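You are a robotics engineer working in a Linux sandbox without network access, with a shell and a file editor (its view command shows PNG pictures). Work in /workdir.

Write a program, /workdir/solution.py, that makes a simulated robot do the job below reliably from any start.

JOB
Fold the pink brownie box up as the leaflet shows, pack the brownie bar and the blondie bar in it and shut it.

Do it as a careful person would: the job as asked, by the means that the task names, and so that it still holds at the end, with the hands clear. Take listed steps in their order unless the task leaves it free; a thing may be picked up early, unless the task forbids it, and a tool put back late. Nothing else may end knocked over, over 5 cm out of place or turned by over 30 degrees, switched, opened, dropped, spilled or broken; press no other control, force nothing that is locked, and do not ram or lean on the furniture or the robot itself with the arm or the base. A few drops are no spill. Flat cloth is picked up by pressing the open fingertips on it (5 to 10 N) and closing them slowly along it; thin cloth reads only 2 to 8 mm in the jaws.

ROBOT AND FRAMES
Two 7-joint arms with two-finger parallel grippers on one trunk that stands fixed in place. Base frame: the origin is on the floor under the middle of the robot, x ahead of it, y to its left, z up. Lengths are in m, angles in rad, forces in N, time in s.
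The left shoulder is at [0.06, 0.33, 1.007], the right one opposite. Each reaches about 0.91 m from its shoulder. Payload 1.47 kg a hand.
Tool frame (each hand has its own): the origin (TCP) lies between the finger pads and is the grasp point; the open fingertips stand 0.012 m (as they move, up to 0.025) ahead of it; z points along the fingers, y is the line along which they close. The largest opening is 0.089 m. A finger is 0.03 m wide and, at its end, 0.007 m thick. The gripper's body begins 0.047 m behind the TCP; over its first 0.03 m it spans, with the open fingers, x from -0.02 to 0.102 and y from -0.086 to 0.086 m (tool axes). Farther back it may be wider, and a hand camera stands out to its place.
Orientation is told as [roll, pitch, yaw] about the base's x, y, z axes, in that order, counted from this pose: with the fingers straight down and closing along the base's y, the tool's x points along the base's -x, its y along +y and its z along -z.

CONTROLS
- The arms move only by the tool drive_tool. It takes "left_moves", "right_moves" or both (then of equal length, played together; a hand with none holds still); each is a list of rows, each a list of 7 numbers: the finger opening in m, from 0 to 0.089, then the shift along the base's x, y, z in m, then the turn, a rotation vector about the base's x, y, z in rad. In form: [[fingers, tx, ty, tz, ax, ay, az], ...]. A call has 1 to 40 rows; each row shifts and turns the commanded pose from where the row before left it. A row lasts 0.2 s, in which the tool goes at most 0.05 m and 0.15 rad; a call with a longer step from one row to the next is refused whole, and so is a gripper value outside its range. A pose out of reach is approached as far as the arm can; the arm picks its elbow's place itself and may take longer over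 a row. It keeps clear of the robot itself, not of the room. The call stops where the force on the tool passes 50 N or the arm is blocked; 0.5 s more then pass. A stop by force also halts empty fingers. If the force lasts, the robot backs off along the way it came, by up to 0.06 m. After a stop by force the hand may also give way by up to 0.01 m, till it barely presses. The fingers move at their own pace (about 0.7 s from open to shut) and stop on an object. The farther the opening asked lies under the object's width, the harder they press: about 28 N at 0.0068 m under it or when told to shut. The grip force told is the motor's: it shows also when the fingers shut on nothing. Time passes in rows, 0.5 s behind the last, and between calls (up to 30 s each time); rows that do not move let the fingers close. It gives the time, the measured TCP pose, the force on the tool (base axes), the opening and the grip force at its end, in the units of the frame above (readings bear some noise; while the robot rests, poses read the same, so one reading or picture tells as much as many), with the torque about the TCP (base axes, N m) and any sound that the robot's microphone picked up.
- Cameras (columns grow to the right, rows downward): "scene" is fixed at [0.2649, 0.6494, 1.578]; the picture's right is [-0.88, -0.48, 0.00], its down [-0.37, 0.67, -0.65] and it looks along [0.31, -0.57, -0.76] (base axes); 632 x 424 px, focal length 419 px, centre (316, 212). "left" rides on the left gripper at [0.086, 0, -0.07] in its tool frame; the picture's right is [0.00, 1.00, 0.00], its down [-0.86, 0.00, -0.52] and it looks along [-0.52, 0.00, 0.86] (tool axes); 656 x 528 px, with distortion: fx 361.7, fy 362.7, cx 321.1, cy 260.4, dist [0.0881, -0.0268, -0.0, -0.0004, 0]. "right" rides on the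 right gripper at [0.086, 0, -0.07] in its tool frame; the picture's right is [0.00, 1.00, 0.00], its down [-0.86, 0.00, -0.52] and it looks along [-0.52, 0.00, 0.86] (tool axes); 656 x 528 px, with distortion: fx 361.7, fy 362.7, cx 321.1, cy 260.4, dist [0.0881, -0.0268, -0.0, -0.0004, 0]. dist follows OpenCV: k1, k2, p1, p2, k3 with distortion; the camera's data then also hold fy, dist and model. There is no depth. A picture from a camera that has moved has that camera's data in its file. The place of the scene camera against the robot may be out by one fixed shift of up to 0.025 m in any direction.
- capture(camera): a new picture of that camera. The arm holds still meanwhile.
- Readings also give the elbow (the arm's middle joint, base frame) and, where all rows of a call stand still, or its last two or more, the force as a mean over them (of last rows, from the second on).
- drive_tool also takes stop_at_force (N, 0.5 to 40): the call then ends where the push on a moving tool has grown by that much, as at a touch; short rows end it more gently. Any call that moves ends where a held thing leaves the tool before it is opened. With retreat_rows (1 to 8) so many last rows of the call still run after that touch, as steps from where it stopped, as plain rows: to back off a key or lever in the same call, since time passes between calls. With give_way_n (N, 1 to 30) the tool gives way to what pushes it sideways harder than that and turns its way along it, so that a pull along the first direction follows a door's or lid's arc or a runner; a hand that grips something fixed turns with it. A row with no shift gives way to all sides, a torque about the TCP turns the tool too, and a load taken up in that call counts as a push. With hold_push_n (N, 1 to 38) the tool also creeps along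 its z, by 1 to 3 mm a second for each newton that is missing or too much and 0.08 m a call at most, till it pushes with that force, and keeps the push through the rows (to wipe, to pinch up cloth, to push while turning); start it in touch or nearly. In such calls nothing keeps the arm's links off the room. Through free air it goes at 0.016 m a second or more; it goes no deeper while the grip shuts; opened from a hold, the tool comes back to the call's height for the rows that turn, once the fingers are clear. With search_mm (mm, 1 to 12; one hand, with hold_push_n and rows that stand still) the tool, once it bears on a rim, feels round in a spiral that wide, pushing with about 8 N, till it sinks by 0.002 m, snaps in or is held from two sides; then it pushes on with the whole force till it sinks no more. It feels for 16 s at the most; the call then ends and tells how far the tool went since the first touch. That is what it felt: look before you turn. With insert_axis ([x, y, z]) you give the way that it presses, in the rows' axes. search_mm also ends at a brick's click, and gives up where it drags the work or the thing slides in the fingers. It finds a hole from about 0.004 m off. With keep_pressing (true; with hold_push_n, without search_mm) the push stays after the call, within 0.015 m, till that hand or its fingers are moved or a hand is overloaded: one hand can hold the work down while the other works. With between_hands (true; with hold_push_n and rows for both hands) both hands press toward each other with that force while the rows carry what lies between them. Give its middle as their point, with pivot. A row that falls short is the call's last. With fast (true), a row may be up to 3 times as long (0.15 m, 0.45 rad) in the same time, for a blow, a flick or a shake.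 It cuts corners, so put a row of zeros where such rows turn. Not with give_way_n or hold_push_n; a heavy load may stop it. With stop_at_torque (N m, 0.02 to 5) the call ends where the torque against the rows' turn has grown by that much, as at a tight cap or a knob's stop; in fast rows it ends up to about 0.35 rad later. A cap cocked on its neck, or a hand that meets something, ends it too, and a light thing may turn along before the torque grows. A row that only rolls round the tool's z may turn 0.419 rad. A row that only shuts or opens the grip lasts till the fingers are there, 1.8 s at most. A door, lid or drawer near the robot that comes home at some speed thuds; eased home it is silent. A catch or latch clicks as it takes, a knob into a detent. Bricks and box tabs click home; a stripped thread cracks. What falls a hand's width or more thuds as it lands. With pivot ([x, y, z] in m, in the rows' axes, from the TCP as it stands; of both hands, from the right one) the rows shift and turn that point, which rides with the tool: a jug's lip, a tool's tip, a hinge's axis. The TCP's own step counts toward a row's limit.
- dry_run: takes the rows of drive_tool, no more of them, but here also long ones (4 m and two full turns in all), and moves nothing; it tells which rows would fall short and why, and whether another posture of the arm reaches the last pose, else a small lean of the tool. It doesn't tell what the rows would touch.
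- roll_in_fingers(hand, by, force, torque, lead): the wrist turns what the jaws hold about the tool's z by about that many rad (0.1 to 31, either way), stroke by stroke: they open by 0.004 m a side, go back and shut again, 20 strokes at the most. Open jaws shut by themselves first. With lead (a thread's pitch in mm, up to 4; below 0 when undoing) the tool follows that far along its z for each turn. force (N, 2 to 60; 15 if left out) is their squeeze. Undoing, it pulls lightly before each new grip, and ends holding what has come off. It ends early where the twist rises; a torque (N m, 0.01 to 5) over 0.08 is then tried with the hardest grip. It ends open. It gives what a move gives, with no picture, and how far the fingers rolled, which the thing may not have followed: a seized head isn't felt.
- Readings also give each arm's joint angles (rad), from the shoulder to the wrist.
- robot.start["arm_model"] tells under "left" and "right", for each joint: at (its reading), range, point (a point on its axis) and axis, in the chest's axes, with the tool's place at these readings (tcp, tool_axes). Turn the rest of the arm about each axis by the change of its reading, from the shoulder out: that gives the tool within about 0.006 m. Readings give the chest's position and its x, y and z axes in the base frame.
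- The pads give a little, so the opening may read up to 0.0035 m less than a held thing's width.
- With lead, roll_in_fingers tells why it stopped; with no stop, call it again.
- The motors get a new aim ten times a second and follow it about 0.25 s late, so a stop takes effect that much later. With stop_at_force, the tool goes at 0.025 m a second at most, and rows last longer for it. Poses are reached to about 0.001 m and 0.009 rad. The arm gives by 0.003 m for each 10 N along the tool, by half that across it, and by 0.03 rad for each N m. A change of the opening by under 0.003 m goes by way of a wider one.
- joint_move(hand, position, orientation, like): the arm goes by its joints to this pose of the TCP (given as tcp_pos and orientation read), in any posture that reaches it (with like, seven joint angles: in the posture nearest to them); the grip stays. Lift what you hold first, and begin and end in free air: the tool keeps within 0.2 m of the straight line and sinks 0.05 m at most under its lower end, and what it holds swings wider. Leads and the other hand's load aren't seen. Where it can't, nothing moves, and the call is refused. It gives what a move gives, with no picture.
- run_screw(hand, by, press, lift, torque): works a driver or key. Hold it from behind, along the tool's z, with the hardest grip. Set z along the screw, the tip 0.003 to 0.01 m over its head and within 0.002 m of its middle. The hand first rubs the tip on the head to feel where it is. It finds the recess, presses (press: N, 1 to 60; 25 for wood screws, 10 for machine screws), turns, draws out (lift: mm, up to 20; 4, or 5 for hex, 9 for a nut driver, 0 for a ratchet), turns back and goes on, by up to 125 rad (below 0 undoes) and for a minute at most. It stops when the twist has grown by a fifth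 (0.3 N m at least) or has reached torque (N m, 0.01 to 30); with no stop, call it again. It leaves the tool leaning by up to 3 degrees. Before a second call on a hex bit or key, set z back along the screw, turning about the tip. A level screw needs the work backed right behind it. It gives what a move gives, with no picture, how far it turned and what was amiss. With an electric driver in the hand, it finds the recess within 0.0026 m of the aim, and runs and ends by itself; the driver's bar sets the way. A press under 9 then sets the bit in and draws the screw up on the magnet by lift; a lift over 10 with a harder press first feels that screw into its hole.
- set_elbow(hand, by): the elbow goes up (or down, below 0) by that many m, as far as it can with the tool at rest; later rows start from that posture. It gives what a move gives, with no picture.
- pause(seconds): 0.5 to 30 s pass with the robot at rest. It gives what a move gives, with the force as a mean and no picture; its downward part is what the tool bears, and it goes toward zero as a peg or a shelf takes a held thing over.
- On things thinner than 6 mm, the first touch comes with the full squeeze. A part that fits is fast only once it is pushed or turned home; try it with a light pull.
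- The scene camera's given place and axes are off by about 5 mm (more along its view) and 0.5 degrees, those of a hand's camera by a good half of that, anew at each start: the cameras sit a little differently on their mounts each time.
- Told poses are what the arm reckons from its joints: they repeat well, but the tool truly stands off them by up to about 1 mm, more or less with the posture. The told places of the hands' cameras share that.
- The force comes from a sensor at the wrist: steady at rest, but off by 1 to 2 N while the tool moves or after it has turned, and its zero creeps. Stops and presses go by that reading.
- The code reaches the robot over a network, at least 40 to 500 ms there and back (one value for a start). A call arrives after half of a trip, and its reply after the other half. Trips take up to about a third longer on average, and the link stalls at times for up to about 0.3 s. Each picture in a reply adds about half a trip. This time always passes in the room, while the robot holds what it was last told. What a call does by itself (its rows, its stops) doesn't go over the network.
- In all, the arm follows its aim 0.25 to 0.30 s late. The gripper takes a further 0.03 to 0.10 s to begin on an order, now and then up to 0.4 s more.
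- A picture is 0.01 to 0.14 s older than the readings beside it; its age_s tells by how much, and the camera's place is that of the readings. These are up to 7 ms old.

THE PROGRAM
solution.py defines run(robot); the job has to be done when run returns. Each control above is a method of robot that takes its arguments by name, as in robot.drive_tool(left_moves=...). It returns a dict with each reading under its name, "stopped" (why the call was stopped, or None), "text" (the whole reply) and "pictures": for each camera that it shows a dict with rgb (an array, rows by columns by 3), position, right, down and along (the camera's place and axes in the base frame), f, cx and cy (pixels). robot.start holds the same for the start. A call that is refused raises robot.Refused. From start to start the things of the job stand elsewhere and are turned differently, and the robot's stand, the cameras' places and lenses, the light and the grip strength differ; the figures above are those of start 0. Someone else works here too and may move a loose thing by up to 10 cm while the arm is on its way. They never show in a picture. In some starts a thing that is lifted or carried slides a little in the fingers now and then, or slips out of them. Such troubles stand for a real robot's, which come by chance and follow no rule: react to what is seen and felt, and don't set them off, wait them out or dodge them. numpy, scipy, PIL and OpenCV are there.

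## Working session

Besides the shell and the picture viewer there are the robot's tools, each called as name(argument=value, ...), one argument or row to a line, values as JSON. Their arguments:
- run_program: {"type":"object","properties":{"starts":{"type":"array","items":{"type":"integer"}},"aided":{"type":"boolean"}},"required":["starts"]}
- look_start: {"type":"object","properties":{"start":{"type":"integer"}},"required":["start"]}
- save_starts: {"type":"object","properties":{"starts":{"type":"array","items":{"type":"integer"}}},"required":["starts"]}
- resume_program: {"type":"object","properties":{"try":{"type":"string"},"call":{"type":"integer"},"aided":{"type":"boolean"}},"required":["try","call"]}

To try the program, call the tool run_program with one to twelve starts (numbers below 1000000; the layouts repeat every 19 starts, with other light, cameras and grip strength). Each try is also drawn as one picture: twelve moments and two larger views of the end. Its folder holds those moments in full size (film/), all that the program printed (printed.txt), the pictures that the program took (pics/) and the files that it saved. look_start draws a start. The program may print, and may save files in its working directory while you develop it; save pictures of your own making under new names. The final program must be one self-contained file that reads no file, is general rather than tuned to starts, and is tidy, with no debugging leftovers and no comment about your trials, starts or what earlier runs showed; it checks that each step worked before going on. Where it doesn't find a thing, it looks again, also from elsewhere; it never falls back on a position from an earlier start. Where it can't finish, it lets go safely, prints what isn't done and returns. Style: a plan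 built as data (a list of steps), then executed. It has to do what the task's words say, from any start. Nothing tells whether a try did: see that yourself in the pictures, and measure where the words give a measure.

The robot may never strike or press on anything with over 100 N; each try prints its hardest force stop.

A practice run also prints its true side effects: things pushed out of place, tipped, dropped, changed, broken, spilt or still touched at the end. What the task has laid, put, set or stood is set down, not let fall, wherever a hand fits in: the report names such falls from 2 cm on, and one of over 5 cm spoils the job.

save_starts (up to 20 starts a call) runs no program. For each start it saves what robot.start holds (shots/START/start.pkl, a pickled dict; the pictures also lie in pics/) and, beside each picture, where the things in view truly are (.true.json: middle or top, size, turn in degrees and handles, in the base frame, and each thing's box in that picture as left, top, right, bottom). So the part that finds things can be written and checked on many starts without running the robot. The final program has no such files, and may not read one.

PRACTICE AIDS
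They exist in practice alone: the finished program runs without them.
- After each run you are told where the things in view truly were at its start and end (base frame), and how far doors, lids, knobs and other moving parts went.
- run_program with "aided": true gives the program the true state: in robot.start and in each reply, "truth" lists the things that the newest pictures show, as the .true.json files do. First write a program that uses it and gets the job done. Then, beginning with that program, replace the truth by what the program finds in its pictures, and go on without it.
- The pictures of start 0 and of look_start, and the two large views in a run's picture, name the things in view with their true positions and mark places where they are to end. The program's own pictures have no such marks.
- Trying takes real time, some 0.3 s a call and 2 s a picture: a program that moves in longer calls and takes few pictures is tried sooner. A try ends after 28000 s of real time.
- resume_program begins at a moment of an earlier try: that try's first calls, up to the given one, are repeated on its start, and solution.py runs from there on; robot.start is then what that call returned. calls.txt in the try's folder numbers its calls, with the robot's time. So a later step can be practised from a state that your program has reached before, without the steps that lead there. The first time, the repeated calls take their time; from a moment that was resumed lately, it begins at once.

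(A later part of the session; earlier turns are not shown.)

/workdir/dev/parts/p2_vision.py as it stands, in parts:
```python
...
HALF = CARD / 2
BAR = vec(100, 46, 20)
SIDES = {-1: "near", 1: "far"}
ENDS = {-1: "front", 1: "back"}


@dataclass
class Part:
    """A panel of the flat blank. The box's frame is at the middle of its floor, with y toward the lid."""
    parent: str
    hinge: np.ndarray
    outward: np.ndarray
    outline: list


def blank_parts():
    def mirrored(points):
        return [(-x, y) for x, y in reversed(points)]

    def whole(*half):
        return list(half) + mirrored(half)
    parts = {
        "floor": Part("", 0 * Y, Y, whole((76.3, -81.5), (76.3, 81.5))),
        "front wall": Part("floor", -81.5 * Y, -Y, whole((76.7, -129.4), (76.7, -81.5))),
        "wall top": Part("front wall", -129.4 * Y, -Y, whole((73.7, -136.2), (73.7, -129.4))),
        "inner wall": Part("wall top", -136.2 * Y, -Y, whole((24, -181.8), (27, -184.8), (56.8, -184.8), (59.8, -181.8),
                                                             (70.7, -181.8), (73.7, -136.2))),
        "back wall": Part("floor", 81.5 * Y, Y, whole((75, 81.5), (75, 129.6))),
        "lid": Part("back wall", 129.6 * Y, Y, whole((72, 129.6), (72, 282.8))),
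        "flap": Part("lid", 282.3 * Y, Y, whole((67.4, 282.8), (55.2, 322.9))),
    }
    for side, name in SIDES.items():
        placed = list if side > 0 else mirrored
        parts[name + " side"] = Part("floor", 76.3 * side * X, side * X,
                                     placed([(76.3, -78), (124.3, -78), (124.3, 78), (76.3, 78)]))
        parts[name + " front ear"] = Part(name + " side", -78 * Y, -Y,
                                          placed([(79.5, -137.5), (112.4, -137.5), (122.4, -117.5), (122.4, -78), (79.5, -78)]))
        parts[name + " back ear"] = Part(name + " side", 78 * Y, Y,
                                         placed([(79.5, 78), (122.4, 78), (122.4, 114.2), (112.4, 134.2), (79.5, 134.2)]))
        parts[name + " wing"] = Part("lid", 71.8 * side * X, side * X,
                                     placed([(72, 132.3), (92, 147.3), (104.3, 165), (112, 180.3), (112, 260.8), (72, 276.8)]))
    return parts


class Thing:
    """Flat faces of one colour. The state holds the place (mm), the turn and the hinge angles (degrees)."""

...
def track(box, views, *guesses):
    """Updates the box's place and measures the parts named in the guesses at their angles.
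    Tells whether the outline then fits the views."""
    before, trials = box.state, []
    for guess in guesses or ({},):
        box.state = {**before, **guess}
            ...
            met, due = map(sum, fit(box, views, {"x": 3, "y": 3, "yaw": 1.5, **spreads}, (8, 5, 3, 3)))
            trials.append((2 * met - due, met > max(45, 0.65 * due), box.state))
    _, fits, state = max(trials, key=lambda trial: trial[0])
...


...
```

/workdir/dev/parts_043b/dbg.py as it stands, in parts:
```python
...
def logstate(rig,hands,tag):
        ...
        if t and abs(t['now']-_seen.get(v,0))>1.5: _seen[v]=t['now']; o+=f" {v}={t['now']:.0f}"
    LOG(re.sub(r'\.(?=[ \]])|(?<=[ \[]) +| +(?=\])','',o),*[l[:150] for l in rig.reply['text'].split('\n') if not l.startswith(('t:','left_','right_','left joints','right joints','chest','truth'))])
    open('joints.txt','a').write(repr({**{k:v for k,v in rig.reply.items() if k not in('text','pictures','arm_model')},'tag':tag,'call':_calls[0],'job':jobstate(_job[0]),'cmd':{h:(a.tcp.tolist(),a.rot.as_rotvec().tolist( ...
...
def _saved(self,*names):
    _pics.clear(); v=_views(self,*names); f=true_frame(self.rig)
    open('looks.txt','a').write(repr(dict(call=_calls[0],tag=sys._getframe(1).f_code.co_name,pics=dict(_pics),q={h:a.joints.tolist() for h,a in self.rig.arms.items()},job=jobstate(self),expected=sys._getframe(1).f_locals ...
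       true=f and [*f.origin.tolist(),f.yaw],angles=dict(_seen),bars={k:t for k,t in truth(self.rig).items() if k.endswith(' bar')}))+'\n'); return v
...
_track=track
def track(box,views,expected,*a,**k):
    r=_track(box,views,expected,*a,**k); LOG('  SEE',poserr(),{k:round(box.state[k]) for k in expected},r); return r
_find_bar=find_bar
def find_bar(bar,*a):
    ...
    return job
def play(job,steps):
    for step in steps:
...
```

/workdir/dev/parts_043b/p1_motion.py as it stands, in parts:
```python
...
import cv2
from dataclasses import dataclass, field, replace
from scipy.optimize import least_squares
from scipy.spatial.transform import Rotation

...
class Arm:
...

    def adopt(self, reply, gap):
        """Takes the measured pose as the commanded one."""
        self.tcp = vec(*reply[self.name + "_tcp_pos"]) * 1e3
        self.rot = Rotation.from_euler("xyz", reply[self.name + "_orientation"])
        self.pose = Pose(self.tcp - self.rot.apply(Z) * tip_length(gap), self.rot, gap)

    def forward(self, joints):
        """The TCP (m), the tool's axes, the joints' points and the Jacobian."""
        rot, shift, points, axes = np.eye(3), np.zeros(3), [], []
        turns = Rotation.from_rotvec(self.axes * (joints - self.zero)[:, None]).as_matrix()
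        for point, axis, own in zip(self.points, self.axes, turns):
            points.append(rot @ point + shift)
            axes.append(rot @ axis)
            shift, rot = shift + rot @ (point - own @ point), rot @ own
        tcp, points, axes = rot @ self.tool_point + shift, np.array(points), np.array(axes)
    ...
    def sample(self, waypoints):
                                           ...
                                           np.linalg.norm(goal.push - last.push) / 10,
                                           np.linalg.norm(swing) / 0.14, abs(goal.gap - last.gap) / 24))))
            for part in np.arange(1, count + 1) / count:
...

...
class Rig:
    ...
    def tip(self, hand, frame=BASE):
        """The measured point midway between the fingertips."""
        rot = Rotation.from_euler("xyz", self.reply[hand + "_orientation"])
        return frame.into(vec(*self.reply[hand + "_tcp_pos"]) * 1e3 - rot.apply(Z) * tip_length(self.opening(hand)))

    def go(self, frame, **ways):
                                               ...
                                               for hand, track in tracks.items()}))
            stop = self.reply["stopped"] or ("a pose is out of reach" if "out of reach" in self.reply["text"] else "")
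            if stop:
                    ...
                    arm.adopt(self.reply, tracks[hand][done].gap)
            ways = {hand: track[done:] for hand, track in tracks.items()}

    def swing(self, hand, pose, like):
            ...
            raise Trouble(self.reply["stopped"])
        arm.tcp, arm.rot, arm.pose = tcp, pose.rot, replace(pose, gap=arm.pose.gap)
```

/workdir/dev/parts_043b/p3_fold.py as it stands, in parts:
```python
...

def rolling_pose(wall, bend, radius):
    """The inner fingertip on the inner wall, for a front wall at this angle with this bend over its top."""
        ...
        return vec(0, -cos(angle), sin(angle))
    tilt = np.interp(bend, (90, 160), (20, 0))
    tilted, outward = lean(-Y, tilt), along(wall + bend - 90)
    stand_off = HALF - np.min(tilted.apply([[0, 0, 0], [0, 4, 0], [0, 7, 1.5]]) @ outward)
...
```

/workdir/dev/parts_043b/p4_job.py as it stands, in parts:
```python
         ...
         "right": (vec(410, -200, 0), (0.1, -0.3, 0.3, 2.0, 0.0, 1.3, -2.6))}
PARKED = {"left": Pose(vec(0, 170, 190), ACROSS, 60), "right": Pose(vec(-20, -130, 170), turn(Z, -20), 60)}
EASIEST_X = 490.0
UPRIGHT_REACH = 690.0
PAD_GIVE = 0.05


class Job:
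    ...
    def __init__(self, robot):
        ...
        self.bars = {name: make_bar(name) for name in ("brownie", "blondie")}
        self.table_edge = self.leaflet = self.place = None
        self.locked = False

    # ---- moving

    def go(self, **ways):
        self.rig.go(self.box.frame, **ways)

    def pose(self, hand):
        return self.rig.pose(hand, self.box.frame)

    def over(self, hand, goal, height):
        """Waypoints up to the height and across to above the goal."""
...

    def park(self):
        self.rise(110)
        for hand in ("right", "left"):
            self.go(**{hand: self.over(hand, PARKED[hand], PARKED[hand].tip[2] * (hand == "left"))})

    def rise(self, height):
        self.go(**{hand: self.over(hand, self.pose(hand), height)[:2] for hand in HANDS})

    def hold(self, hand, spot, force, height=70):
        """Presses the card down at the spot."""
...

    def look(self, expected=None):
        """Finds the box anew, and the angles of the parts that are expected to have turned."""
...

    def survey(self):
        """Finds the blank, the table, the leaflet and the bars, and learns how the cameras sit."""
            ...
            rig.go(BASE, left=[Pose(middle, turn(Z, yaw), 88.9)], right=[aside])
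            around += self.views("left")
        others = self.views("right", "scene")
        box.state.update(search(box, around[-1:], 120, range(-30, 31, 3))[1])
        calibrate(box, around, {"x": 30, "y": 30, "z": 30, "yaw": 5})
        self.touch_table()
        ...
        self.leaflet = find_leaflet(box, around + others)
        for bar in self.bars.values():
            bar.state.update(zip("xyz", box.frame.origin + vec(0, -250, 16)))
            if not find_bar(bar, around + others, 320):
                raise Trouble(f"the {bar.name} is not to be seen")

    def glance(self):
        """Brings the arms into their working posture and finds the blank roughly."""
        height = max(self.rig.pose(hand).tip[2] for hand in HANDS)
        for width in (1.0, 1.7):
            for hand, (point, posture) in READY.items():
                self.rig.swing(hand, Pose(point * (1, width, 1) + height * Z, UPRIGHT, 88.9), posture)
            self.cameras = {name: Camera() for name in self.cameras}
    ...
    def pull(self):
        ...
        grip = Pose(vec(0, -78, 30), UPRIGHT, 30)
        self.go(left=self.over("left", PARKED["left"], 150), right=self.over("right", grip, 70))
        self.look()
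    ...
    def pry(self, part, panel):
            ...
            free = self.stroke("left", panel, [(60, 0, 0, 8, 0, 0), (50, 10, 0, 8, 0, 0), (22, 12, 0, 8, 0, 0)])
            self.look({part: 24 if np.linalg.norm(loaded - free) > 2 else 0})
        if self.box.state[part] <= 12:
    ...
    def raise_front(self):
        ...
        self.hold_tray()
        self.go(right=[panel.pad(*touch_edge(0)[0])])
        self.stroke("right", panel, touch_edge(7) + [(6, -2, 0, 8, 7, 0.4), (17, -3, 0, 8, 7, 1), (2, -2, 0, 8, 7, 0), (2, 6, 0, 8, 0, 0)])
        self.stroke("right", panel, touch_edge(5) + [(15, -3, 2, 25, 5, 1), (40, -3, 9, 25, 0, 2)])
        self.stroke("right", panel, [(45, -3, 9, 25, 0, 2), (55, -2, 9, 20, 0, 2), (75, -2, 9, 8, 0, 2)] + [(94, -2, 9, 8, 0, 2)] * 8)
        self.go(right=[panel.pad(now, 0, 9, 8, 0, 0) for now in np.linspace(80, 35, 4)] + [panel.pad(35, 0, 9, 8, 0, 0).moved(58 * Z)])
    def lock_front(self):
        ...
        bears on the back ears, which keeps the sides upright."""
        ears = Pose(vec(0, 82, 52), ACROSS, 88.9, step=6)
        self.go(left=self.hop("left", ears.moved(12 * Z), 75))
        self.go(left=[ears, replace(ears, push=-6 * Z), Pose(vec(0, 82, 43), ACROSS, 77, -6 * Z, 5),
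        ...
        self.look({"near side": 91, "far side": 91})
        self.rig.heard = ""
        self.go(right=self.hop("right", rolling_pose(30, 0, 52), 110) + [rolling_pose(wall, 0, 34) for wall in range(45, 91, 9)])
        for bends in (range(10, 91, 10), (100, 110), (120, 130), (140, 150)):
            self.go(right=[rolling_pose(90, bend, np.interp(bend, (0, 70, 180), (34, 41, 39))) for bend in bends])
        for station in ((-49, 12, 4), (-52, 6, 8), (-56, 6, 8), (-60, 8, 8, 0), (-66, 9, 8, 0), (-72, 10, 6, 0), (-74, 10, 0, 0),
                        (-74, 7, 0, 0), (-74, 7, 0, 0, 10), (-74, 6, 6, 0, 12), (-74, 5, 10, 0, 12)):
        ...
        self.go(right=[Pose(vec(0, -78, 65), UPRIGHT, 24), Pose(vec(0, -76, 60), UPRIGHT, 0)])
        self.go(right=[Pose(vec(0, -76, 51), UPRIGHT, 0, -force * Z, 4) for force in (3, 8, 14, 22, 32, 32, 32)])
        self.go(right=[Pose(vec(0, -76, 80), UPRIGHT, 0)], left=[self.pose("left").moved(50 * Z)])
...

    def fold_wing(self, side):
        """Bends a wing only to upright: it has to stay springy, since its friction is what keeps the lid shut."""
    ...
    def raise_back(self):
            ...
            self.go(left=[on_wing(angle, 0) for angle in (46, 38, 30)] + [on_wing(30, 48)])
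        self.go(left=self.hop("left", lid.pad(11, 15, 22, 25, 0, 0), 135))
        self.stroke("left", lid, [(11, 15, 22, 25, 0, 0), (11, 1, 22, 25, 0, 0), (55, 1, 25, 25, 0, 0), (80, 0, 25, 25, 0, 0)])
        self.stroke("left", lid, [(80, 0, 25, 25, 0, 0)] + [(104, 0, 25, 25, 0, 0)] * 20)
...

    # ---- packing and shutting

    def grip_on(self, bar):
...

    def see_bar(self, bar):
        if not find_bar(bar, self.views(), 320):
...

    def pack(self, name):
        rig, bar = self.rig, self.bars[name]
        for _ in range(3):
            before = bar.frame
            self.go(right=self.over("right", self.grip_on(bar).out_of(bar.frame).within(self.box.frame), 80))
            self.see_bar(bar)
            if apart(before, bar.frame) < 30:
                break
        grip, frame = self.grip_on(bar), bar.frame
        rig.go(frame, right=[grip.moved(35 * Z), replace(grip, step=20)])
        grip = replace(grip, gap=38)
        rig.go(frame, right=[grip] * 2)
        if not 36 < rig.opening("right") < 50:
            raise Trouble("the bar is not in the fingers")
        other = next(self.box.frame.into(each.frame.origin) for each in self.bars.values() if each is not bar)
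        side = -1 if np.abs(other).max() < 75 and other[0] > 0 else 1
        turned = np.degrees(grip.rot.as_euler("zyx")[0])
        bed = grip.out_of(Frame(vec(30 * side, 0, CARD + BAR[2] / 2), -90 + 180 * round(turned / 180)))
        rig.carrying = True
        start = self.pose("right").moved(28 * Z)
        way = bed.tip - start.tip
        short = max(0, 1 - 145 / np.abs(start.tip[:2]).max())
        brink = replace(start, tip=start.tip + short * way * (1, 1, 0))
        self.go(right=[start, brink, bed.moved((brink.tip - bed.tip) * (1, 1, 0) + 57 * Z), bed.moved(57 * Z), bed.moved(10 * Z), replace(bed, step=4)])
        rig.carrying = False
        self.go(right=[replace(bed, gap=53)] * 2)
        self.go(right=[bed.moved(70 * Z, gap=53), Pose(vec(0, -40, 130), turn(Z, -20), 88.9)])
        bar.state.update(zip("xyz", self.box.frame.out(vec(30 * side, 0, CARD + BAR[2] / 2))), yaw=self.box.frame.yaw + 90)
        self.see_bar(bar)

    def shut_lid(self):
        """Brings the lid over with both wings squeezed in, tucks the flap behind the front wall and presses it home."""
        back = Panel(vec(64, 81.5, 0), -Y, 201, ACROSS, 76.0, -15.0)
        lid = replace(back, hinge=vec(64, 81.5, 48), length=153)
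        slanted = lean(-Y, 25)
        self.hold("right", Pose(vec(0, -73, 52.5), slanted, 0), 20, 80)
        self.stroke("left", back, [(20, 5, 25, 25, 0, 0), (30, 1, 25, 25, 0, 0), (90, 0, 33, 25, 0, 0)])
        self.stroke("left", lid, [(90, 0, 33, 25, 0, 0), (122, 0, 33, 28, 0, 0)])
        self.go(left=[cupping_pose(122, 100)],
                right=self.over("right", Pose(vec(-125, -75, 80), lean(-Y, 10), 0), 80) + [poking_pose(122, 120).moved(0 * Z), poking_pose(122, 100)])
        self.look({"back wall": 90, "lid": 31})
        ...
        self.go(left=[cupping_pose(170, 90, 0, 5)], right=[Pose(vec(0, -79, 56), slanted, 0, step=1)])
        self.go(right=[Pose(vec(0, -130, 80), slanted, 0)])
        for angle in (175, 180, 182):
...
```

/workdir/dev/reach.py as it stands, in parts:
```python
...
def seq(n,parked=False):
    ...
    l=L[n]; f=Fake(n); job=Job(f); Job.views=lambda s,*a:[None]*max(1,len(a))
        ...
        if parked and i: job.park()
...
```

```bash
cd /workdir/dev && python3 - <<'E'
def edit(p,*pairs):
    s=open(p).read()
    for a,b in pairs:
        if isinstance(a,tuple):
            i=s.index(a[0]); j=s.index(a[1],i) if a[1] else len(s); s=s[:i]+b+s[j:]
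        else:
            assert s.count(a)==1,(s.count(a),a); s=s.replace(a,b)
    open(p,'w').write(s)
open('ed.py','w').write('''def edit(p,*pairs):
    p='/workdir/dev/parts/'+p; s=open(p).read()
    for a,b in pairs:
        if isinstance(a,tuple):
            i=s.index(a[0]); j=s.index(a[1],i) if a[1] else len(s); s=s[:i]+b+s[j:]
        else:
            assert s.count(a)==1,(s.count(a),a); s=s.replace(a,b)
    open(p,'w').write(s)
''')
edit('parts/p2_vision.py',
('''    """Updates the box's place and measures the parts named in the guesses at their angles.
    Tells''','''    """Updates the box's place and measures the parts named in the guesses at their angles, the likeliest first.
    Tells'''),
("for guess in guesses or ({},):","for rank, guess in enumerate(guesses or ({},)):"),
("(2 * met - due, met","(2 * met - due - 8 * (rank > 0), met"))
edit('parts/p1_motion.py',
('''        self.pose = Pose(self.tcp - self.rot.apply(Z) * tip_length(gap), self.rot, gap)
''','''        self.pose = Pose(self.tcp - self.rot.apply(Z) * tip_length(gap), self.rot, gap)
        self.readings = 0

    def settle(self, reply):
        """A stop leaves the commanded pose in doubt; the mean of the readings in free air tells it."""
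        tcp, rot = self.measured(reply)
        self.readings += 1
        self.tcp = self.tcp + (tcp - self.tcp) / self.readings
        self.rot = Rotation.from_rotvec((rot * self.rot.inv()).as_rotvec() / self.readings) * self.rot
'''),
('''    def adopt(self, reply, gap):
        """Takes the measured pose as the commanded one."""
        self.tcp = vec(*reply[self.name + "_tcp_pos"]) * 1e3
        self.rot = Rotation.from_euler("xyz", reply[self.name + "_orientation"])
''','''    def measured(self, reply):
        return vec(*reply[self.name + "_tcp_pos"]) * 1e3, Rotation.from_euler("xyz", reply[self.name + "_orientation"])

    def adopt(self, reply, gap):
        """Takes the measured pose as the commanded one."""
        self.tcp, self.rot = self.measured(reply)
'''),
("np.linalg.norm(swing) / 0.14","np.linalg.norm(swing) / 0.125"),
('''        rot = Rotation.from_euler("xyz", self.reply[hand + "_orientation"])
        return frame.into(vec(*self.reply[hand + "_tcp_pos"]) * 1e3 - rot.apply(Z) * tip_length(self.opening(hand)))
''','''        tcp, rot = self.arms[hand].measured(self.reply)
        return frame.into(tcp - rot.apply(Z) * tip_length(self.opening(hand)))
'''),
(('            stop = self.reply["stopped"] or','            ways = {hand: track[done:]'),'''            stop = self.reply["stopped"] or " ".join(re.findall(r"\\w+ hand out of reach", self.reply["text"]))
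            if stop:
                row = re.search(r"row (\\d+)", stop)
                done = min(int(row.group(1)) if row else done, total - 1)
                for hand, arm in self.arms.items():
                    if hand + " hand" in stop or "force" in stop or not arm.pose.push.any():
                        arm.adopt(self.reply, tracks[hand][done].gap)
                if "left the tool" not in stop or self.carrying:
                    raise Trouble(stop)
'''),
('''        arm.tcp, arm.rot, arm.pose = tcp, pose.rot, replace(pose, gap=arm.pose.gap)
''','''        arm.tcp, arm.rot, arm.pose, arm.readings = tcp, pose.rot, replace(pose, gap=arm.pose.gap), 10

    def lift_elbow(self, hand):
        """Undoes the elbow's drift toward the other arm."""
        self.note(self.robot.set_elbow(hand=hand, by=0.2))
'''))
edit('parts/p4_job.py',
('PARKED = {"left": Pose(vec(0, 170, 190), ACROSS, 60)','PARKED = {"left": Pose(vec(0, 170, 225), ACROSS, 60)'),
('''        self.table_edge = self.leaflet = self.place = None
''','''        self.ceiling = max(self.rig.pose(hand).tip[2] for hand in HANDS)
        self.table_edge = self.leaflet = self.slab = self.place = None
'''),
('''        self.rig.go(self.box.frame, **ways)

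''','''        self.rig.go(self.box.frame, **ways)
        for hand in ways:
            if self.pose(hand).tip[2] > 62 and not self.pose(hand).push.any():
                self.rig.arms[hand].settle(self.rig.reply)

'''),
(('    def park(self):','    def rise('),'''    def park(self, aside=0):
        self.rise(110)
        for hand, way in (("right", -1), ("left", 1)):
            spot = PARKED[hand].moved(vec(0, way, 0.5) * aside)
            self.go(**{hand: self.over(hand, spot, spot.tip[2] * (hand == "left"))})
        self.rig.lift_elbow("left")

    def let_go(self):
        """Ends all pushing and opens fingers that grip something."""
        self.rig.carrying = False
        for hand in HANDS:
            pose, opening = self.pose(hand), self.rig.opening(hand)
            self.go(**{hand: [pose.moved(0 * Z, gap=min(88.9, opening + 16) if opening > pose.gap + 1.5 else pose.gap)] * 2})

'''),
(('    def look(self, expected','    def survey('),'''    def see(self, *guesses):
        return track(self.box, self.views(), *guesses)

    def look(self, *guesses):
        """Makes sure in the middle of a step that the box is where and how it is thought to be."""
        before = self.box.frame
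        if not self.see(*guesses):
            raise Trouble("the box does not look as it should")
        if apart(before, self.box.frame) > 15:
            raise Trouble("the box has moved")

    def regain(self, *guesses):
        """Finds the box from above, with the hands out of the way."""
        for aside in (0, 90):
            self.park(aside)
            if self.see(*guesses):
                return
        raise Trouble("the box is not to be seen")

    def seek(self, bar):
        """Finds a bar that is not where it was thought to be."""
        for shift in (vec(0, 0, 190), vec(-90, 90, 190), vec(60, -110, 190)):
            spot = Pose(np.clip(self.slab.origin + shift, (380, -300, 0), (640, 0, 2000)), turn(Z, -20), 88.9)
            self.go(right=self.over("right", spot.within(self.box.frame), 110))
            if find_bar(bar, self.views(), 320):
                return
        raise Trouble(f"the {bar.name} is not to be seen")

'''),
('''            around += self.views("left")
''','''            around += self.views("left")
            if yaw > 90:
                rig.lift_elbow("left")
'''),
('''                raise Trouble(f"the {bar.name} is not to be seen")

    def glance''','''                self.seek(bar)
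        brownie, blondie = (bar.frame for bar in self.bars.values())
        self.slab = Frame((brownie.origin + blondie.origin) / 2, brownie.yaw)

    def glance'''),
('''        for bar in self.bars.values():
            bar.state.update(zip("xyz", box.frame.origin + vec(0, -250, 16)))
''','''        self.slab = Frame(box.frame.origin + vec(0, -250, SLAB[2] + BAR[2] / 2), 0.0)
        for bar in self.bars.values():
            bar.state.update(zip("xyz", self.slab.origin))
'''),
('''        height = max(self.rig.pose(hand).tip[2] for hand in HANDS)
''','''        poses = {hand: self.rig.pose(hand) for hand in HANDS}
        self.rig.go(BASE, **{hand: [pose.moved((self.ceiling - pose.tip[2]) * Z)] for hand, pose in poses.items()})
'''),
("+ height * Z, UPRIGHT, 88.9), posture)","+ self.ceiling * Z, UPRIGHT, 88.9), posture)"),
('''            self.rise(110)
            track(self.box, self.views(), {})
''','''            self.rise(110)
            if not self.see():
                self.regain()
'''),
('''PARKED["left"], 150)''','''PARKED["left"], 225)'''),
('''self.look({part: 24 if np.linalg.norm(loaded - free) > 2 else 0})''','''self.look({part: 24 if np.linalg.norm(loaded - free) > 2 else 0})'''),
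(('''        self.go(right=[panel.pad(*touch_edge(0)[0])])''','''        self.stroke("right", panel, [(45,'''),'''        if self.box.state["front wall"] < 20:
            self.go(right=[panel.pad(*touch_edge(0)[0])])
            self.stroke("right", panel, touch_edge(7) + [(6, -2, 0, 8, 7, 0.4), (17, -3, 0, 8, 7, 1), (2, -2, 0, 8, 7, 0), (2, 6, 0, 8, 0, 0)])
            self.stroke("right", panel, touch_edge(5) + [(15, -3, 2, 25, 5, 1), (40, -3, 9, 25, 0, 2)])
        else:
            self.stroke("right", panel, [(15, 12, 9, 25, 0, 0), (20, -3, 9, 25, 0, 0), (40, -3, 9, 25, 0, 2)])
'''),
(('''        self.rig.heard = ""
''','''        for station in ((-49'''),'''        wall, bend = angles["front wall"], np.clip(angles["wall top"] + angles["inner wall"], 0, 90)
        self.go(right=self.hop("right", rolling_pose(wall - 14, max(0, bend - 25), 18), 110)
                + [rolling_pose(now, bend) for now in np.linspace(wall, 90, 6)])
        for bends in (np.linspace(bend, 90, 10)[1:], (100, 110), (120, 130), (140, 150)):
            self.go(right=[rolling_pose(90, now) for now in bends])
'''),
('''        ears = Pose(vec(0, 82, 52), ACROSS, 88.9, step=6)
''','''        angles, ears = dict(self.box.state), Pose(vec(0, 82, 52), ACROSS, 88.9, step=6)
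'''),
(('''        self.go(right=[Pose(vec(0, -76, 51), UPRIGHT, 0, -force''','''    def fold_wing'''),'''        for x in (0, -42, 42):
            top = Pose(vec(x, -76, 51), UPRIGHT, 0)
            self.go(right=self.over("right", top, 60) + [replace(top, push=-force * Z, step=4) for force in (3, 8, 14, 22, 32, 32, 32)])
            if self.rig.heard.count("click") >= 2:
                break
        self.go(right=[top.moved(30 * Z)], left=[self.pose("left").moved(50 * Z)])
        if "click" not in self.rig.heard:
            raise Trouble("the tabs did not click")
        self.locked = True
        self.box.state.update({"wall top": 90.0, "inner wall": 90.0})

'''),
('''        self.go(left=self.hop("left", lid.pad(11, 15, 22, 25, 0, 0), 135))
''','''        self.get_behind(lid)
'''),
('''    # ---- packing and shutting
''','''    def get_behind(self, lid):
        """Takes the left hand round to the outside of the lid."""
        _, along, height = self.pose("left").tip
        self.go(left=self.hop("left", lid.pad(11, 15, 22, 25, 0, 0), 0 if along > 260 and height < 50 else max(135, height)))

    # ---- packing and shutting
'''),
(('    def see_bar(','    def shut_lid('),'''    def pack(self, name):
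        bar = self.bars[name]
        if bar.name in self.lifted and self.packed(bar):
            return
        grip = self.pick_up(bar)
        source = grip.out_of(bar.frame)
        try:
            self.put_in(bar, grip)
        except Trouble:
            if self.rig.carrying and self.rig.opening("right") > GRIP + 0.7:
                self.go(right=self.over("right", source.within(self.box.frame), 70))
                self.set_down(source.within(self.box.frame))
            raise
        if not self.packed(bar):
            raise Trouble("the bar does not lie in the box")

    def pick_up(self, bar):
        """Grips the bar where it is seen from just above; gives the grip in the bar's frame."""
        for _ in range(4):
            before = bar.frame
            self.go(right=self.over("right", self.grip_on(bar).out_of(before).within(self.box.frame), 80))
            if not find_bar(bar, self.views(), 320):
                self.seek(bar)
            elif apart(before, replace(bar.frame, yaw=before.yaw)) < 40:
                break
        on_slab = np.all(np.abs(self.slab.into(bar.frame.origin))[:2] < SLAB[:2] / 2)
        bar.state["z"] = self.box.state["z"] + BAR[2] / 2 + (SLAB[2] if on_slab else CARD if self.inside(bar) else 0)
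        grip = replace(self.grip_on(bar), gap=58 if self.inside(bar) else 70)
        self.rig.go(bar.frame, right=[grip.moved(60 * Z), replace(grip, step=20)])
        grip = replace(grip, gap=GRIP)
        self.rig.go(bar.frame, right=[grip] * 2)
        self.lifted.add(bar.name)
        if self.rig.reply["right_gripper_force"] < 4 or self.rig.opening("right") > 50:
            raise Trouble("the bar is not in the fingers")
        self.rig.carrying = True
        return grip

    def put_in(self, bar, grip):
        """Carries the bar low over the table, then over the wall, and lays it in the free half of the box."""
        other = self.other_than(bar)
        side = -1 if self.inside(other) and self.box.frame.into(other.frame.origin)[0] > 0 else 1
        turned = np.degrees(grip.rot.as_euler("zyx")[0])
        bed = grip.out_of(Frame(vec(30 * side, 0, CARD + BAR[2] / 2), -90 + 180 * round(turned / 180)))
        start = self.pose("right").moved(28 * Z)
        short = max(0, 1 - 145 / np.abs(start.tip[:2]).max())
        brink = start.moved(short * (bed.tip - start.tip) * (1, 1, 0))
        self.go(right=[start, brink, bed.moved((brink.tip - bed.tip) * (1, 1, 0) + 57 * Z), bed.moved(57 * Z)])
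        if not self.see():
            raise Trouble("the box does not look as it should")
        self.go(right=[bed.moved(57 * Z)])
        free = self.rig.force("right")[2]
        self.go(right=[bed.moved(30 * Z, step=14)])
        if self.rig.force("right")[2] > free + 4:
            raise Trouble("something is in the bar's way")
        self.set_down(bed)

    def set_down(self, bed):
        """Lowers the bar until it is borne, and lets it go."""
        free = self.rig.force("right")[2]
        for height in (10, 0):
            self.go(right=[bed.moved(height * Z, step=4 + height)])
            if self.rig.force("right")[2] > free + 4:
                break
        self.rig.carrying = False
        self.go(right=[replace(self.pose("right"), gap=53)] * 2)

    def other_than(self, bar):
        return next(each for each in self.bars.values() if each is not bar)

    def inside(self, bar):
        return np.abs(self.box.frame.into(bar.frame.origin)).max() < 60

    def packed(self, bar):
        """Looks into the box. The bar has to lie in it and, if it is the first, to leave one half free."""
        self.go(right=self.over("right", Pose(vec(0, -40, 130), turn(Z, -20), 88.9), 80))
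        before = dict(bar.state)
        bar.state.update(zip("xyz", self.box.frame.out((CARD + BAR[2] / 2) * Z)))
        if not find_bar(bar, self.views("right"), 60) or not self.inside(bar):
            bar.state = before
            return False
        across = self.box.frame.into(bar.points())[:, 0]
        return self.inside(self.other_than(bar)) or across.min() > -4 or across.max() < 4 or np.abs(across).max() > 66

'''),
('''        self.stroke("left", back, [(20, 5, 25, 25, 0, 0), (30, 1, 25, 25, 0, 0), (90, 0, 33, 25, 0, 0)])
''','''        self.stroke("left", back, [(11, 15, 22, 25, 0, 0), (14, 2, 22, 25, 0, 0), (30, 1, 25, 25, 0, 0), (90, 0, 33, 25, 0, 0)])
'''),
('''        self.hold("right", Pose(vec(0, -73, 52.5)''','''        self.get_behind(back)
        self.hold("right", Pose(vec(0, -73, 52.5)'''),
('''        self.locked = False
''','''        self.locked = False
        self.lifted = set()
'''),
("PAD_GIVE = 0.05\n","PAD_GIVE = 0.05\nGRIP = 38.0\n"),
(('@dataclass\nclass Step',None),'''@dataclass
class Step:
    """A skill with its arguments. For each part that it folds: the angle to be expected, and the least that will do."""
    title: str
    skill: object
    arguments: tuple = ()
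    folds: dict = field(default_factory=dict)


PLAN = [
    Step("find the blank and the bars", Job.survey),
    Step("slide the blank to where both hands reach it", Job.place_blank),
    Step("fold the near side up", Job.fold_side, (-1,), {"near side": (78, 64)}),
    Step("fold the far side up", Job.fold_side, (1,), {"far side": (78, 64)}),
    Step("turn the far back ear in", Job.fold_ear, (1, 1), {"far back ear": (90, 70)}),
    Step("turn the near back ear in", Job.fold_ear, (-1, 1), {"near back ear": (90, 70)}),
    Step("turn the far front ear in", Job.fold_ear, (1, -1), {"far front ear": (90, 65)}),
    Step("turn the near front ear in", Job.fold_ear, (-1, -1), {"near front ear": (90, 65)}),
    Step("fold the front wall up", Job.raise_front, (), {"front wall": (44, 30)}),
    Step("roll the inner wall over and lock it", Job.lock_front, (),
         {"front wall": (90, 82), "wall top": (90, 0), "inner wall": (90, 0)}),
    Step("slide the tray to where both hands reach the lid", Job.place_tray),
    Step("fold the near wing up", Job.fold_wing, (-1,), {"near wing": (45, 32)}),
    Step("fold the far wing up", Job.fold_wing, (1,), {"far wing": (45, 32)}),
    Step("fold the flap up", Job.fold_flap, (), {"flap": (92, 76)}),
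    Step("fold the back wall up", Job.raise_back, (), {"back wall": (41, 28), "lid": (6, -20)}),
    Step("pack the brownie bar", Job.pack, ("brownie",)),
    Step("pack the blondie bar", Job.pack, ("blondie",)),
    Step("shut the lid", Job.shut_lid, (), {"back wall": (90, 80), "lid": (90, 84), "near wing": (90, 70), "far wing": (90, 70)}),
]
ATTEMPTS = 4


def carry_out(job, step):
    """Does the step and checks it; after a trouble it finds the box anew and tries again. Tells whether it worked."""
    state = job.box.state
    stages = [{part: state[part] + share * (angle - state[part]) for part, (angle, _) in step.folds.items()}
              for share in (1, 0, 0.3, 0.7)][:4 if step.folds else 1]

    def unfolded():
        return [part for part, (_, least) in step.folds.items() if job.box.state[part] < least]
    for attempt in range(ATTEMPTS):
        try:
            if job.place and (attempt or apart(job.box.frame, job.place) > 45):
                job.let_go()
                job.regain(*stages[1:] + stages[:1])
                job.bring()
            step.skill(job, *step.arguments)
            if step.folds and (not job.see(*stages[:2]) or unfolded()):
                job.regain(*stages)
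            if not unfolded():
                return True
            print(f"{step.title}: the {unfolded()[0]} has not stayed folded")
        except (Trouble, job.rig.robot.Refused) as trouble:
            print(f"{step.title}: {trouble}")
    return False


def run(robot):
    job = Job(robot)
    for number, step in enumerate(PLAN):
        if not carry_out(job, step):
            with suppress(Trouble, robot.Refused):
                job.let_go()
                job.lift_hands()
            print("Not done:", "; ".join(step.title for step in PLAN[number:]))
            return
    print("The box is folded, packed and shut.")
'''),
('''        poses = {hand: self.rig.pose(hand) for hand in HANDS}
        self.rig.go(BASE, **{hand: [pose.moved((self.ceiling - pose.tip[2]) * Z)] for hand, pose in poses.items()})
''','''        self.lift_hands()
'''),
('''    def hold(self, hand''','''    def lift_hands(self):
        self.rise(self.ceiling - self.box.state["z"])

    def hold(self, hand'''))
edit('parts/p1_motion.py',("from dataclasses import","from contextlib import suppress\nfrom dataclasses import"),("from scipy.optimize import least_squares\n",""))
edit('parts/p2_vision.py',("BAR = vec(100, 46, 20)\n","BAR = vec(100, 46, 20)\nSLAB = vec(130, 200, 6)\n"))
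edit('parts/p3_fold.py',("def rolling_pose(wall, bend, radius):","def rolling_pose(wall, bend, beyond=0.0):"),
("    tilt = np.interp(bend, (90, 160), (20, 0))\n","    tilt, radius = np.interp(bend, (90, 160), (20, 0)), np.interp(bend, (0, 70, 180), (34, 41, 39)) + beyond\n"))
E
grep -n least_squares parts/p*.py; python3 -c "
import json;d=json.load(open('/workdir/shots/7/pics/000_scene.true.json'));d=d.get('things',d) if isinstance(d,dict) else d;print(str(d)[:100]);print([ (t['name'],t.get('size'),t.get('centre'),t.get('yaw')) for t in d if 'box' not in t['name']])" 2>&1 | cut -c1-700; python3 - <<'E'
import glob
for d in sorted(glob.glob('/workdir/runs/043*')):
    print([(round(x['right_gripper_width']*1e3,1),x['right_gripper_force']) for x in map(eval,open(d+'/joints.txt')) if x['tag']=='pack' and x['cmd']['right'][3]==38])
E
grep -rh "left the tool" /workdir/runs/*/log.txt | sed 's/.*stopped/stopped/' | sort | uniq -c | head -5
```

```text
[{'name': 'pink brownie box', 'centre': [0.491, 0.127, 0.785], 'size': [0.153, 0.163, 0.003], 'yaw':
[('brownie bar', [0.1, 0.046, 0.02], [0.466, -0.186, 0.8], 94.0), ('blondie bar', [0.1, 0.046, 0.02], [0.376, -0.192, 0.8], 94.0), ('serving slab', [0.13, 0.19, 0.006], [0.421, -0.189, 0.787], 94.0)]
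[(39.1, 4.6), (39.1, 4.6), (39.6, 0.7), (38.4, 1.8), (43.2, 16.3), (43.2, 15.9)]
[]
[(39.3, 3.3), (39.3, 4.0), (43.2, 13.9), (43.2, 13.5)]
[(39.6, 3.2), (39.6, 3.2), (43.2, 14.0), (43.2, 14.0)]
[(39.7, 3.0), (39.7, 3.6), (43.1, 16.2), (43.1, 16.1), (43.1, 4.1), (40.0, 2.9)]
      1 stopped in row 2 (left hand): the held thing left the tool; the commanded pose is now the measured one
      1 stopped in row 3 (right hand): the held thing left the tool; the commanded pose is now the measured one
```

```bash
cd /workdir/dev && python3 - <<'E'
from ed import edit
edit('p2_vision.py',("SLAB = vec(130, 200, 6)","SLAB = vec(130, 190, 6)"))
edit('p4_job.py',('''        if self.rig.reply["right_gripper_force"] < 4 or self.rig.opening("right") > 50:
''','''        if not self.holds_bar():
'''),('''if self.rig.carrying and self.rig.opening("right") > GRIP + 0.7:''','''if self.rig.carrying and self.holds_bar():'''),
('''    def put_in(''','''    def holds_bar(self):
        return GRIP + 0.3 < self.rig.opening("right") < 50 and self.rig.reply["right_gripper_force"] > 1.2

    def put_in('''))
edit('dbg.py',
("expected=sys._getframe(1).f_locals.get('expected')","expected=[{k:float(v) for k,v in g.items()} for g in sys._getframe(1).f_locals.get('guesses',())]"),
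(("def track(box,views,expected,*a","_find_bar=find_bar"),'''_fit=fit; _fits=[]
def fit(*a,**k):
    r=_fit(*a,**k); _fits.append((int(r[0].sum()),int(r[1].sum()))); return r
def track(box,views,*g):
    _fits.clear(); r=_track(box,views,*g); LOG('  SEE',poserr(),{k:round(box.state[k]) for k in (g[0] if g else ())},'' if r else 'NOFIT',_fits[1::2]); return r
'''),
(("def play(job",None),'''_carry=carry_out
def carry_out(job,step):
    LOG('STEP',PLAN.index(step),step.title); r=_carry(job,step)
    if r and step is PLAN[0]: LOG('  SURVEY',poserr(),'edge',round(job.table_edge),'leaflet',round(min(job.leaflet,9999)),*[c.mount for c in job.cameras.values()])
    return r
_print=print
def LOG(*a): _print(*a,file=open('log.txt','a'))
def print(*a): _print(*a); LOG('TROUBLE' if ':' in a[0] else 'DONE',a[0].split(':')[-1] or 'GAVE UP')
def play(job,steps):
    for step in steps:
        if not carry_out(job,step): job.let_go(); job.lift_hands(); print('Not done:',step.title); return
    print('done')
'''),
("if not l.startswith(('t:',","if not l.startswith(('t:','stops so',"))
E
cat > main.py <<'E'
def run(robot):
    play(make(robot),PLAN)
E
cat >> fake.py <<'E'
    def set_elbow(s,hand,by):
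        k=s.K[hand]
        for i in range(150):
            q=s.q[hand]; t,R,P,A=k.fk(q); n=np.linalg.svd(np.r_[np.cross(A,t-P).T,A.T])[2][-1]*.02
            d=k.fk(q+n)[2][3,2]-k.fk(q-n)[2][3,2]; q2=q+n*np.sign(d)
            if k.fk(q2)[2][3,2]<=P[3,2] or np.any(q2<k.lim[:,0]+.1) or np.any(q2>k.lim[:,1]-.1): break
            s.q[hand]=q2; s.ik(hand)
        s.t+=1.5; return s.reply()
E
python3 - <<'E'
s=open('/workdir/dev/reach.py').read()
s=s.replace("def track(b,v,e,*a): b.state.update(e); return True","def track(b,v,e={},*a): b.state.update(e); return True")
s=s.replace("job.box.state.update(st.leaves)","job.box.state.update({k:v[0] for k,v in st.folds.items()})")
s=s.replace("    f.pl=[]\n","    f.pl=[]; Job.holds_bar=lambda s:True; Rig.force=lambda s,h,*a:np.random.randn(3)*(20,20,0)\n")
s=s.replace("        return True\n    Job.touch","        if a[1]==60: b.state.update(x=b.state['x']+(30 if b.name=='brownie' else -30),yaw=job.box.state['yaw']+90)\n        return True\n    Job.touch")
open('/workdir/dev/reach.py','w').write(s)
E
export OMP_NUM_THREADS=1 OPENBLAS_NUM_THREADS=1; (python3 reach.py 'range(0,10)' x > /tmp/a.txt 2>&1 &  python3 reach.py 'range(10,19)' x >/tmp/b.txt 2>&1; wait; cat /tmp/a.txt /tmp/b.txt)
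```

```text
0 395 [[490.0, 150.0], [490.0, 100.0]] 
1 396 [[478.0, 150.0], [490.0, 100.0]] 
2 396 [[490.0, 150.0], [490.0, 100.0]] 
3 399 [[490.0, 150.0], [490.0, 100.0]] 
4 399 [[490.0, 195.0], [490.0, 100.0]] 
5 398 [[490.0, 200.0], [490.0, 100.0]] 
6 400 [[490.0, 150.0], [490.0, 100.0]] 17t_lid:rj7=4
7 394 [[463.0, 150.0], [463.0, 100.0]] 
8 395 [[478.0, 150.0], [490.0, 100.0]] 
9 399 [[484.0, 250.0], [484.0, 150.0]] 
10 399 [[535.0, 150.0], [535.0, 100.0]] 17t_lid:lstr=42 17t_lid:lerr=123
11 400 [[490.0, 150.0], [490.0, 100.0]] 
12 398 [[469.0, 150.0], [469.0, 100.0]] 17t_lid:rj7=0
13 399 [[535.0, 150.0], [535.0, 100.0]] 17t_lid:lstr=42 17t_lid:lerr=98
14 399 [[505.0, 185.0], [505.0, 100.0]] 
15 398 [[483.0, 185.0], [483.0, 100.0]] 
16 396 [[490.0, 150.0], [490.0, 100.0]] 
17 396 [[515.0, 150.0], [515.0, 100.0]] 
18 397 [[490.0, 175.0], [490.0, 100.0]] 
```

```bash
cd /workdir/dev && cat >> reach.py <<'E'
    if 'v' in sys.argv[-1]:
        R=[r for t,r in f.rec if t.startswith(sys.argv[2])]
        for r in R[::int(sys.argv[3])]: print(*[f"{(r[h]['t']).round()} {r[h]['q']} e{r[h]['err']:.0f}" for h in f.H])
E
python3 reach.py '[10]' 17 9 v | cut -c1-170; python3 reach.py '[12]' 17 12 v | cut -c75-170
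```

```text
10 399 [[535.0, 150.0], [535.0, 100.0]] 17t_lid:lstr=42 17t_lid:lerr=123
[545. 387. 847.] [-0.25  0.32 -0.03  2.01  0.5   1.02  0.94] e0 [534.  60. 926.] [ 0.53  0.53  0.22  1.44 -0.12  1.18 -2.  ] e0
[610. 403. 814.] [-0.26  0.57 -0.02  1.73  0.5   1.05  0.96] e0 [533.  52. 922.] [ 0.46  0.46  0.25  1.58 -0.06  1.04 -2.12] e0
[610. 403. 814.] [-0.26  0.57 -0.02  1.73  0.5   1.05  0.96] e0 [528.  14. 844.] [ 0.13  0.43  0.45  2.    0.37  0.54 -2.88] e0
[607. 339. 904.] [-0.18  0.38 -0.    1.75  0.47  1.15  1.13] e0 [528.  14. 844.] [ 0.13  0.43  0.45  2.    0.37  0.54 -2.88] e1
[602. 201. 962.] [-0.    0.28  0.09  1.76  0.46  1.13  1.41] e0 [528.  14. 844.] [ 0.13  0.43  0.45  2.    0.37  0.54 -2.88] e1
[606. 128. 937.] [0.05 0.55 0.15 1.43 0.42 1.38 1.4 ] e0 [532.  17. 886.] [ 0.13  0.37  0.45  1.95  0.35  0.65 -2.84] e0
[606. 128. 937.] [0.05 0.55 0.15 1.43 0.42 1.38 1.4 ] e0 [416. 112. 937.] [ 0.64  0.44  0.44  1.58 -0.48  1.28 -2.1 ] e0
[567. 101. 918.] [0.22 0.47 0.13 1.54 0.2  1.31 1.64] e0 [455.  83. 914.] [ 0.41  0.3   0.47  1.91 -0.33  0.81 -2.24] e0
[593.  79. 878.] [0.29 0.69 0.12 1.31 0.1  1.38 1.82] e0 [423.  32. 877.] [ 0.22  0.15  0.55  2.24 -0.02  0.55 -2.41] e0
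[593.  80. 872.] [0.23 0.66 0.15 1.38 0.19 1.31 1.77] e0 [532.   7. 862.] [ 0.01  0.41  0.56  2.    0.29  0.58 -2.83] e0
[593.  73. 841.] [ 0.4   0.8   0.06  1.21 -0.01  1.42  1.98] e0 [530. -40. 886.] [-0.11  0.3   0.59  2.06  0.37  0.66 -2.94] e0
[592.  73. 910.] [ 0.42  0.77  0.05  1.06 -0.03  1.62  2.  ] e0 [522. -36. 942.] [-0.01  0.2   0.54  1.95  0.14  0.87 -2.54] e0
[ 584.  106. 1026.] [ 0.4   0.63  0.01  0.96 -0.02  1.8   1.94] e0 [510. -29. 975.] [ 0.15  0.27  0.5   1.72 -0.14  1.19 -2.08] e0

 926.] [ 0.09  0.47  0.81  1.7  -0.37  1.13 -1.75] e0
 897.] [-0.38  0.34  1.07  2.13 -0.06  0.61 -2.36] e0
 848.] [-0.41  0.45  1.04  2.24 -0.06  0.41 -2.51] e0
 848.] [-0.41  0.45  1.04  2.24 -0.06  0.41 -2.51] e0
 887.] [-0.6   0.05  1.4   2.34  0.2   0.63 -2.46] e0
 933.] [-1.19 -0.54  2.02  1.79  0.28  1.1  -2.56] e0
[-1.    0.03  1.88  2.41  0.03  0.51 -2.34] e0
[-2.11 -0.24  2.71  2.17  0.8   0.63 -3.05] e0
 916.] [-2.25 -0.03  2.75  2.25  0.6   0.72 -3.03] e0
29. 975.] [-2.16 -0.06  2.81  1.95  0.02  1.13 -2.11] e0
```

```bash
cd /workdir/dev && python3 - <<'E'
from ed import edit
edit('p4_job.py',('''            spot = PARKED[hand].moved(vec(0, way, 0.5) * aside)
            self.go(**{hand: self.over(hand, spot, spot.tip[2] * (hand == "left"))})
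        self.rig.lift_elbow("left")
''','''            spot = PARKED[hand].moved(vec(0, way, 0.5) * aside)
            above = spot.moved((self.pose(hand).tip - spot.tip) * (1, 1, 0))
            self.go(**{hand: [above, spot] if hand == "left" else [spot]})
            self.rig.lift_elbow(hand)
'''),("Pose(vec(0, -130, 80), slanted, 0)","Pose(vec(0, -130, 80), turn(Z, -15) * slanted, 0)"),
('''        before = dict(bar.state)
        bar.state.update(zip("xyz", self.box.frame.out((CARD''','''        self.rig.lift_elbow("right")
        before = dict(bar.state)
        bar.state.update(zip("xyz", self.box.frame.out((CARD'''))
edit('p1_motion.py',("Undoes the elbow's drift toward the other arm.","Undoes the elbow's drift to one side."))
E
sed -i 's/m.min()<.04/m.min()<.15/' reach.py
cat > all.sh <<'E'
export OMP_NUM_THREADS=1 OPENBLAS_NUM_THREADS=1; cd /workdir/dev; (python3 reach.py 'range(0,10)' $1 > /tmp/a.txt 2>&1 &  python3 reach.py 'range(10,19)' $1 >/tmp/b.txt 2>&1; wait; cat /tmp/a.txt /tmp/b.txt) | sed 's/\[\[.*\]\]//' | awk 'NF>2'
E
sh all.sh x; echo; sh all.sh p
```

```text
0 399  17t_lid:rj7=2
1 400  17t_lid:rj7=2
2 400  17t_lid:rj7=2
3 403  17t_lid:rj7=2
4 403  17t_lid:rj7=2
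5 402  17t_lid:rj7=1
6 404  8front:rj7=13 17t_lid:rj7=2
7 398  17t_lid:rj7=0
8 399  17t_lid:rj7=2
10 403  17t_lid:rj7=6
11 404  0urvey:lj7=7 17t_lid:rj7=2
12 402  8front:rj7=15 17t_lid:rj7=0
13 403  17t_lid:rj7=6
14 403  17t_lid:rj7=3
15 402  17t_lid:rj7=2
16 400  17t_lid:rj7=2
17 400  17t_lid:rj7=4
18 401  17t_lid:rj7=2

0 559  8front:rj7=4 9front:rj7=9 17t_lid:rj7=0
1 561  2_side:rj7=14 3_side:rj7=12 4d_ear:rj7=15 8front:rj7=3 9front:rj7=10 17t_lid:rj7=0
2 560  3_side:rj7=15 8front:rj7=3 9front:rj7=9 17t_lid:rj7=0
3 564  3_side:rj7=14 8front:rj7=4 9front:rj7=9 17t_lid:rj7=0
4 563  17t_lid:rj7=0
5 562  17t_lid:rj7=0
6 564  3_side:rj7=14 8front:rj7=4 9front:rj7=9 17t_lid:rj7=0
7 559  2_side:rj7=13 3_side:rj7=11 4d_ear:rj7=14 8front:rj7=2 9front:rj7=11 17t_lid:rj7=0
8 559  3_side:rj7=14 8front:rj7=3 9front:rj7=10 17t_lid:rj7=0
9 563  12_wing:rstr=69 17t_lid:rj7=13
10 564  8front:rj7=8 9front:rj7=10 17t_lid:rj7=3
11 565  0urvey:lj7=7 3_side:rj7=15 8front:rj7=3 9front:rj7=9 17t_lid:rj7=0
12 562  2_side:rj7=13 3_side:rj7=12 4d_ear:rj7=14 8front:rj7=2 9front:rj7=10 17t_lid:rj7=0
13 572  8front:rj7=8 9front:rj7=10 17t_lid:rj7=3
14 564  17t_lid:rj7=1
15 563  8front:rj7=14 17t_lid:rj7=0
16 561  8front:rj7=4 9front:rj7=9 17t_lid:rj7=0
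17 561  8front:rj7=6 9front:rj7=10 17t_lid:rj7=2
18 562  8front:rj7=12 17t_lid:rj7=0
```

```bash
cd /workdir/dev && python3 - <<'E'
from ed import edit
edit('p4_job.py',("self.rig.lift_elbow(hand)","self.rig.restore_posture(hand)"),('self.rig.lift_elbow("right")','self.rig.restore_posture("right")'),('rig.lift_elbow("left")','rig.restore_posture("left")'))
edit('p1_motion.py',(("    def lift_elbow",None),'''    def restore_posture(self, hand):
        """Undoes the elbow's drift. The left one belongs on top; the right one a little inward, which leaves its wrist room to turn."""
        arm = self.arms[hand]
        drift = arm.joints[2] - 0.45
        if hand == "left":
            self.note(self.robot.set_elbow(hand=hand, by=0.2))
        elif abs(drift) > 0.3:
            self.swing(hand, arm.pose, (arm.joints + drift * vec(1, 0, -1, 0, 0, 0, 0)).tolist())
'''))
E
sh all.sh x; echo; sh all.sh p
```

```text
0 394  17t_lid:rj7=12
6 399  8front:rj7=13 17t_lid:rj7=8
7 402  17t_lid:rj7=0
11 403  0urvey:lj7=7
12 405  8front:rj7=15

0 537  17t_lid:rj7=12
3 542  17t_lid:rj7=11
7 545  17t_lid:rj7=14
9 541  12_wing:rstr=70
11 543  0urvey:lj7=7 17t_lid:rj7=9
```

```bash
cd /workdir/dev && python3 reach.py '[7]' 17 7 v | cut -c70-170; python3 -c "
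import pickle;print(pickle.load(open('/workdir/shots/7/start.pkl','rb'))['arm_model']['right']['range'])"
```

```text
  60. 926.] [ 0.31  0.38  0.54  1.73 -0.22  1.09 -1.84] e0
  60. 926.] [ 0.31  0.38  0.54  1.73 -0.22  1.09 -1.84] e0
  17. 866.] [-0.09  0.26  0.75  2.22  0.37  0.49 -2.81] e0
  15. 847.] [-0.09  0.29  0.74  2.25  0.37  0.43 -2.82] e0
  15. 847.] [-0.09  0.29  0.74  2.25  0.37  0.43 -2.82] e0
  15. 847.] [-0.09  0.29  0.74  2.25  0.37  0.43 -2.82] e0
  15. 847.] [-0.09  0.29  0.74  2.25  0.37  0.43 -2.82] e0
  25. 888.] [ 0.03 -0.07  0.84  2.38  0.25  0.69 -2.41] e0
 111. 937.] [ 0.35  0.46  0.88  1.7  -0.62  1.34 -1.92] e0
  83. 913.] [ 0.01  0.23  0.98  2.09 -0.44  0.81 -2.05] e0
  65. 874.] [-0.44  0.05  1.37  2.52  0.14  0.15 -2.48] e0
 -12. 867.] [-1.42 -0.22  2.04  2.28  0.74  0.69 -3.03] e0
  12. 862.] [-2.06 -0.22  2.67  2.19  0.81  0.62 -3.05] e0
 -40. 886.] [-2.09 -0.02  2.67  2.38  0.64  0.48 -2.8 ] e0
 -35. 948.] [-2.1   0.04  2.71  2.2   0.15  0.81 -2.29] e0
38. -29. 975.] [ 0.22  0.05  0.46  1.97 -0.02  1.13 -2.07] e0
[[-3.05433, 3.05433], [-2.02458, 2.05949], [-3.05433, 3.05433], [-0.05236, 3.15905], [-3.05433, 3.05433], [-1.65806, 3.10669], [-3.05433, 3.05433]]
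```

```bash
cd /workdir
python3 dev/mk.py dev/main.py && python3 -m pyflakes solution.py 2>&1 | head; python3 -c "import solution"
```

```text
python3.13: No module named pyflakes
```

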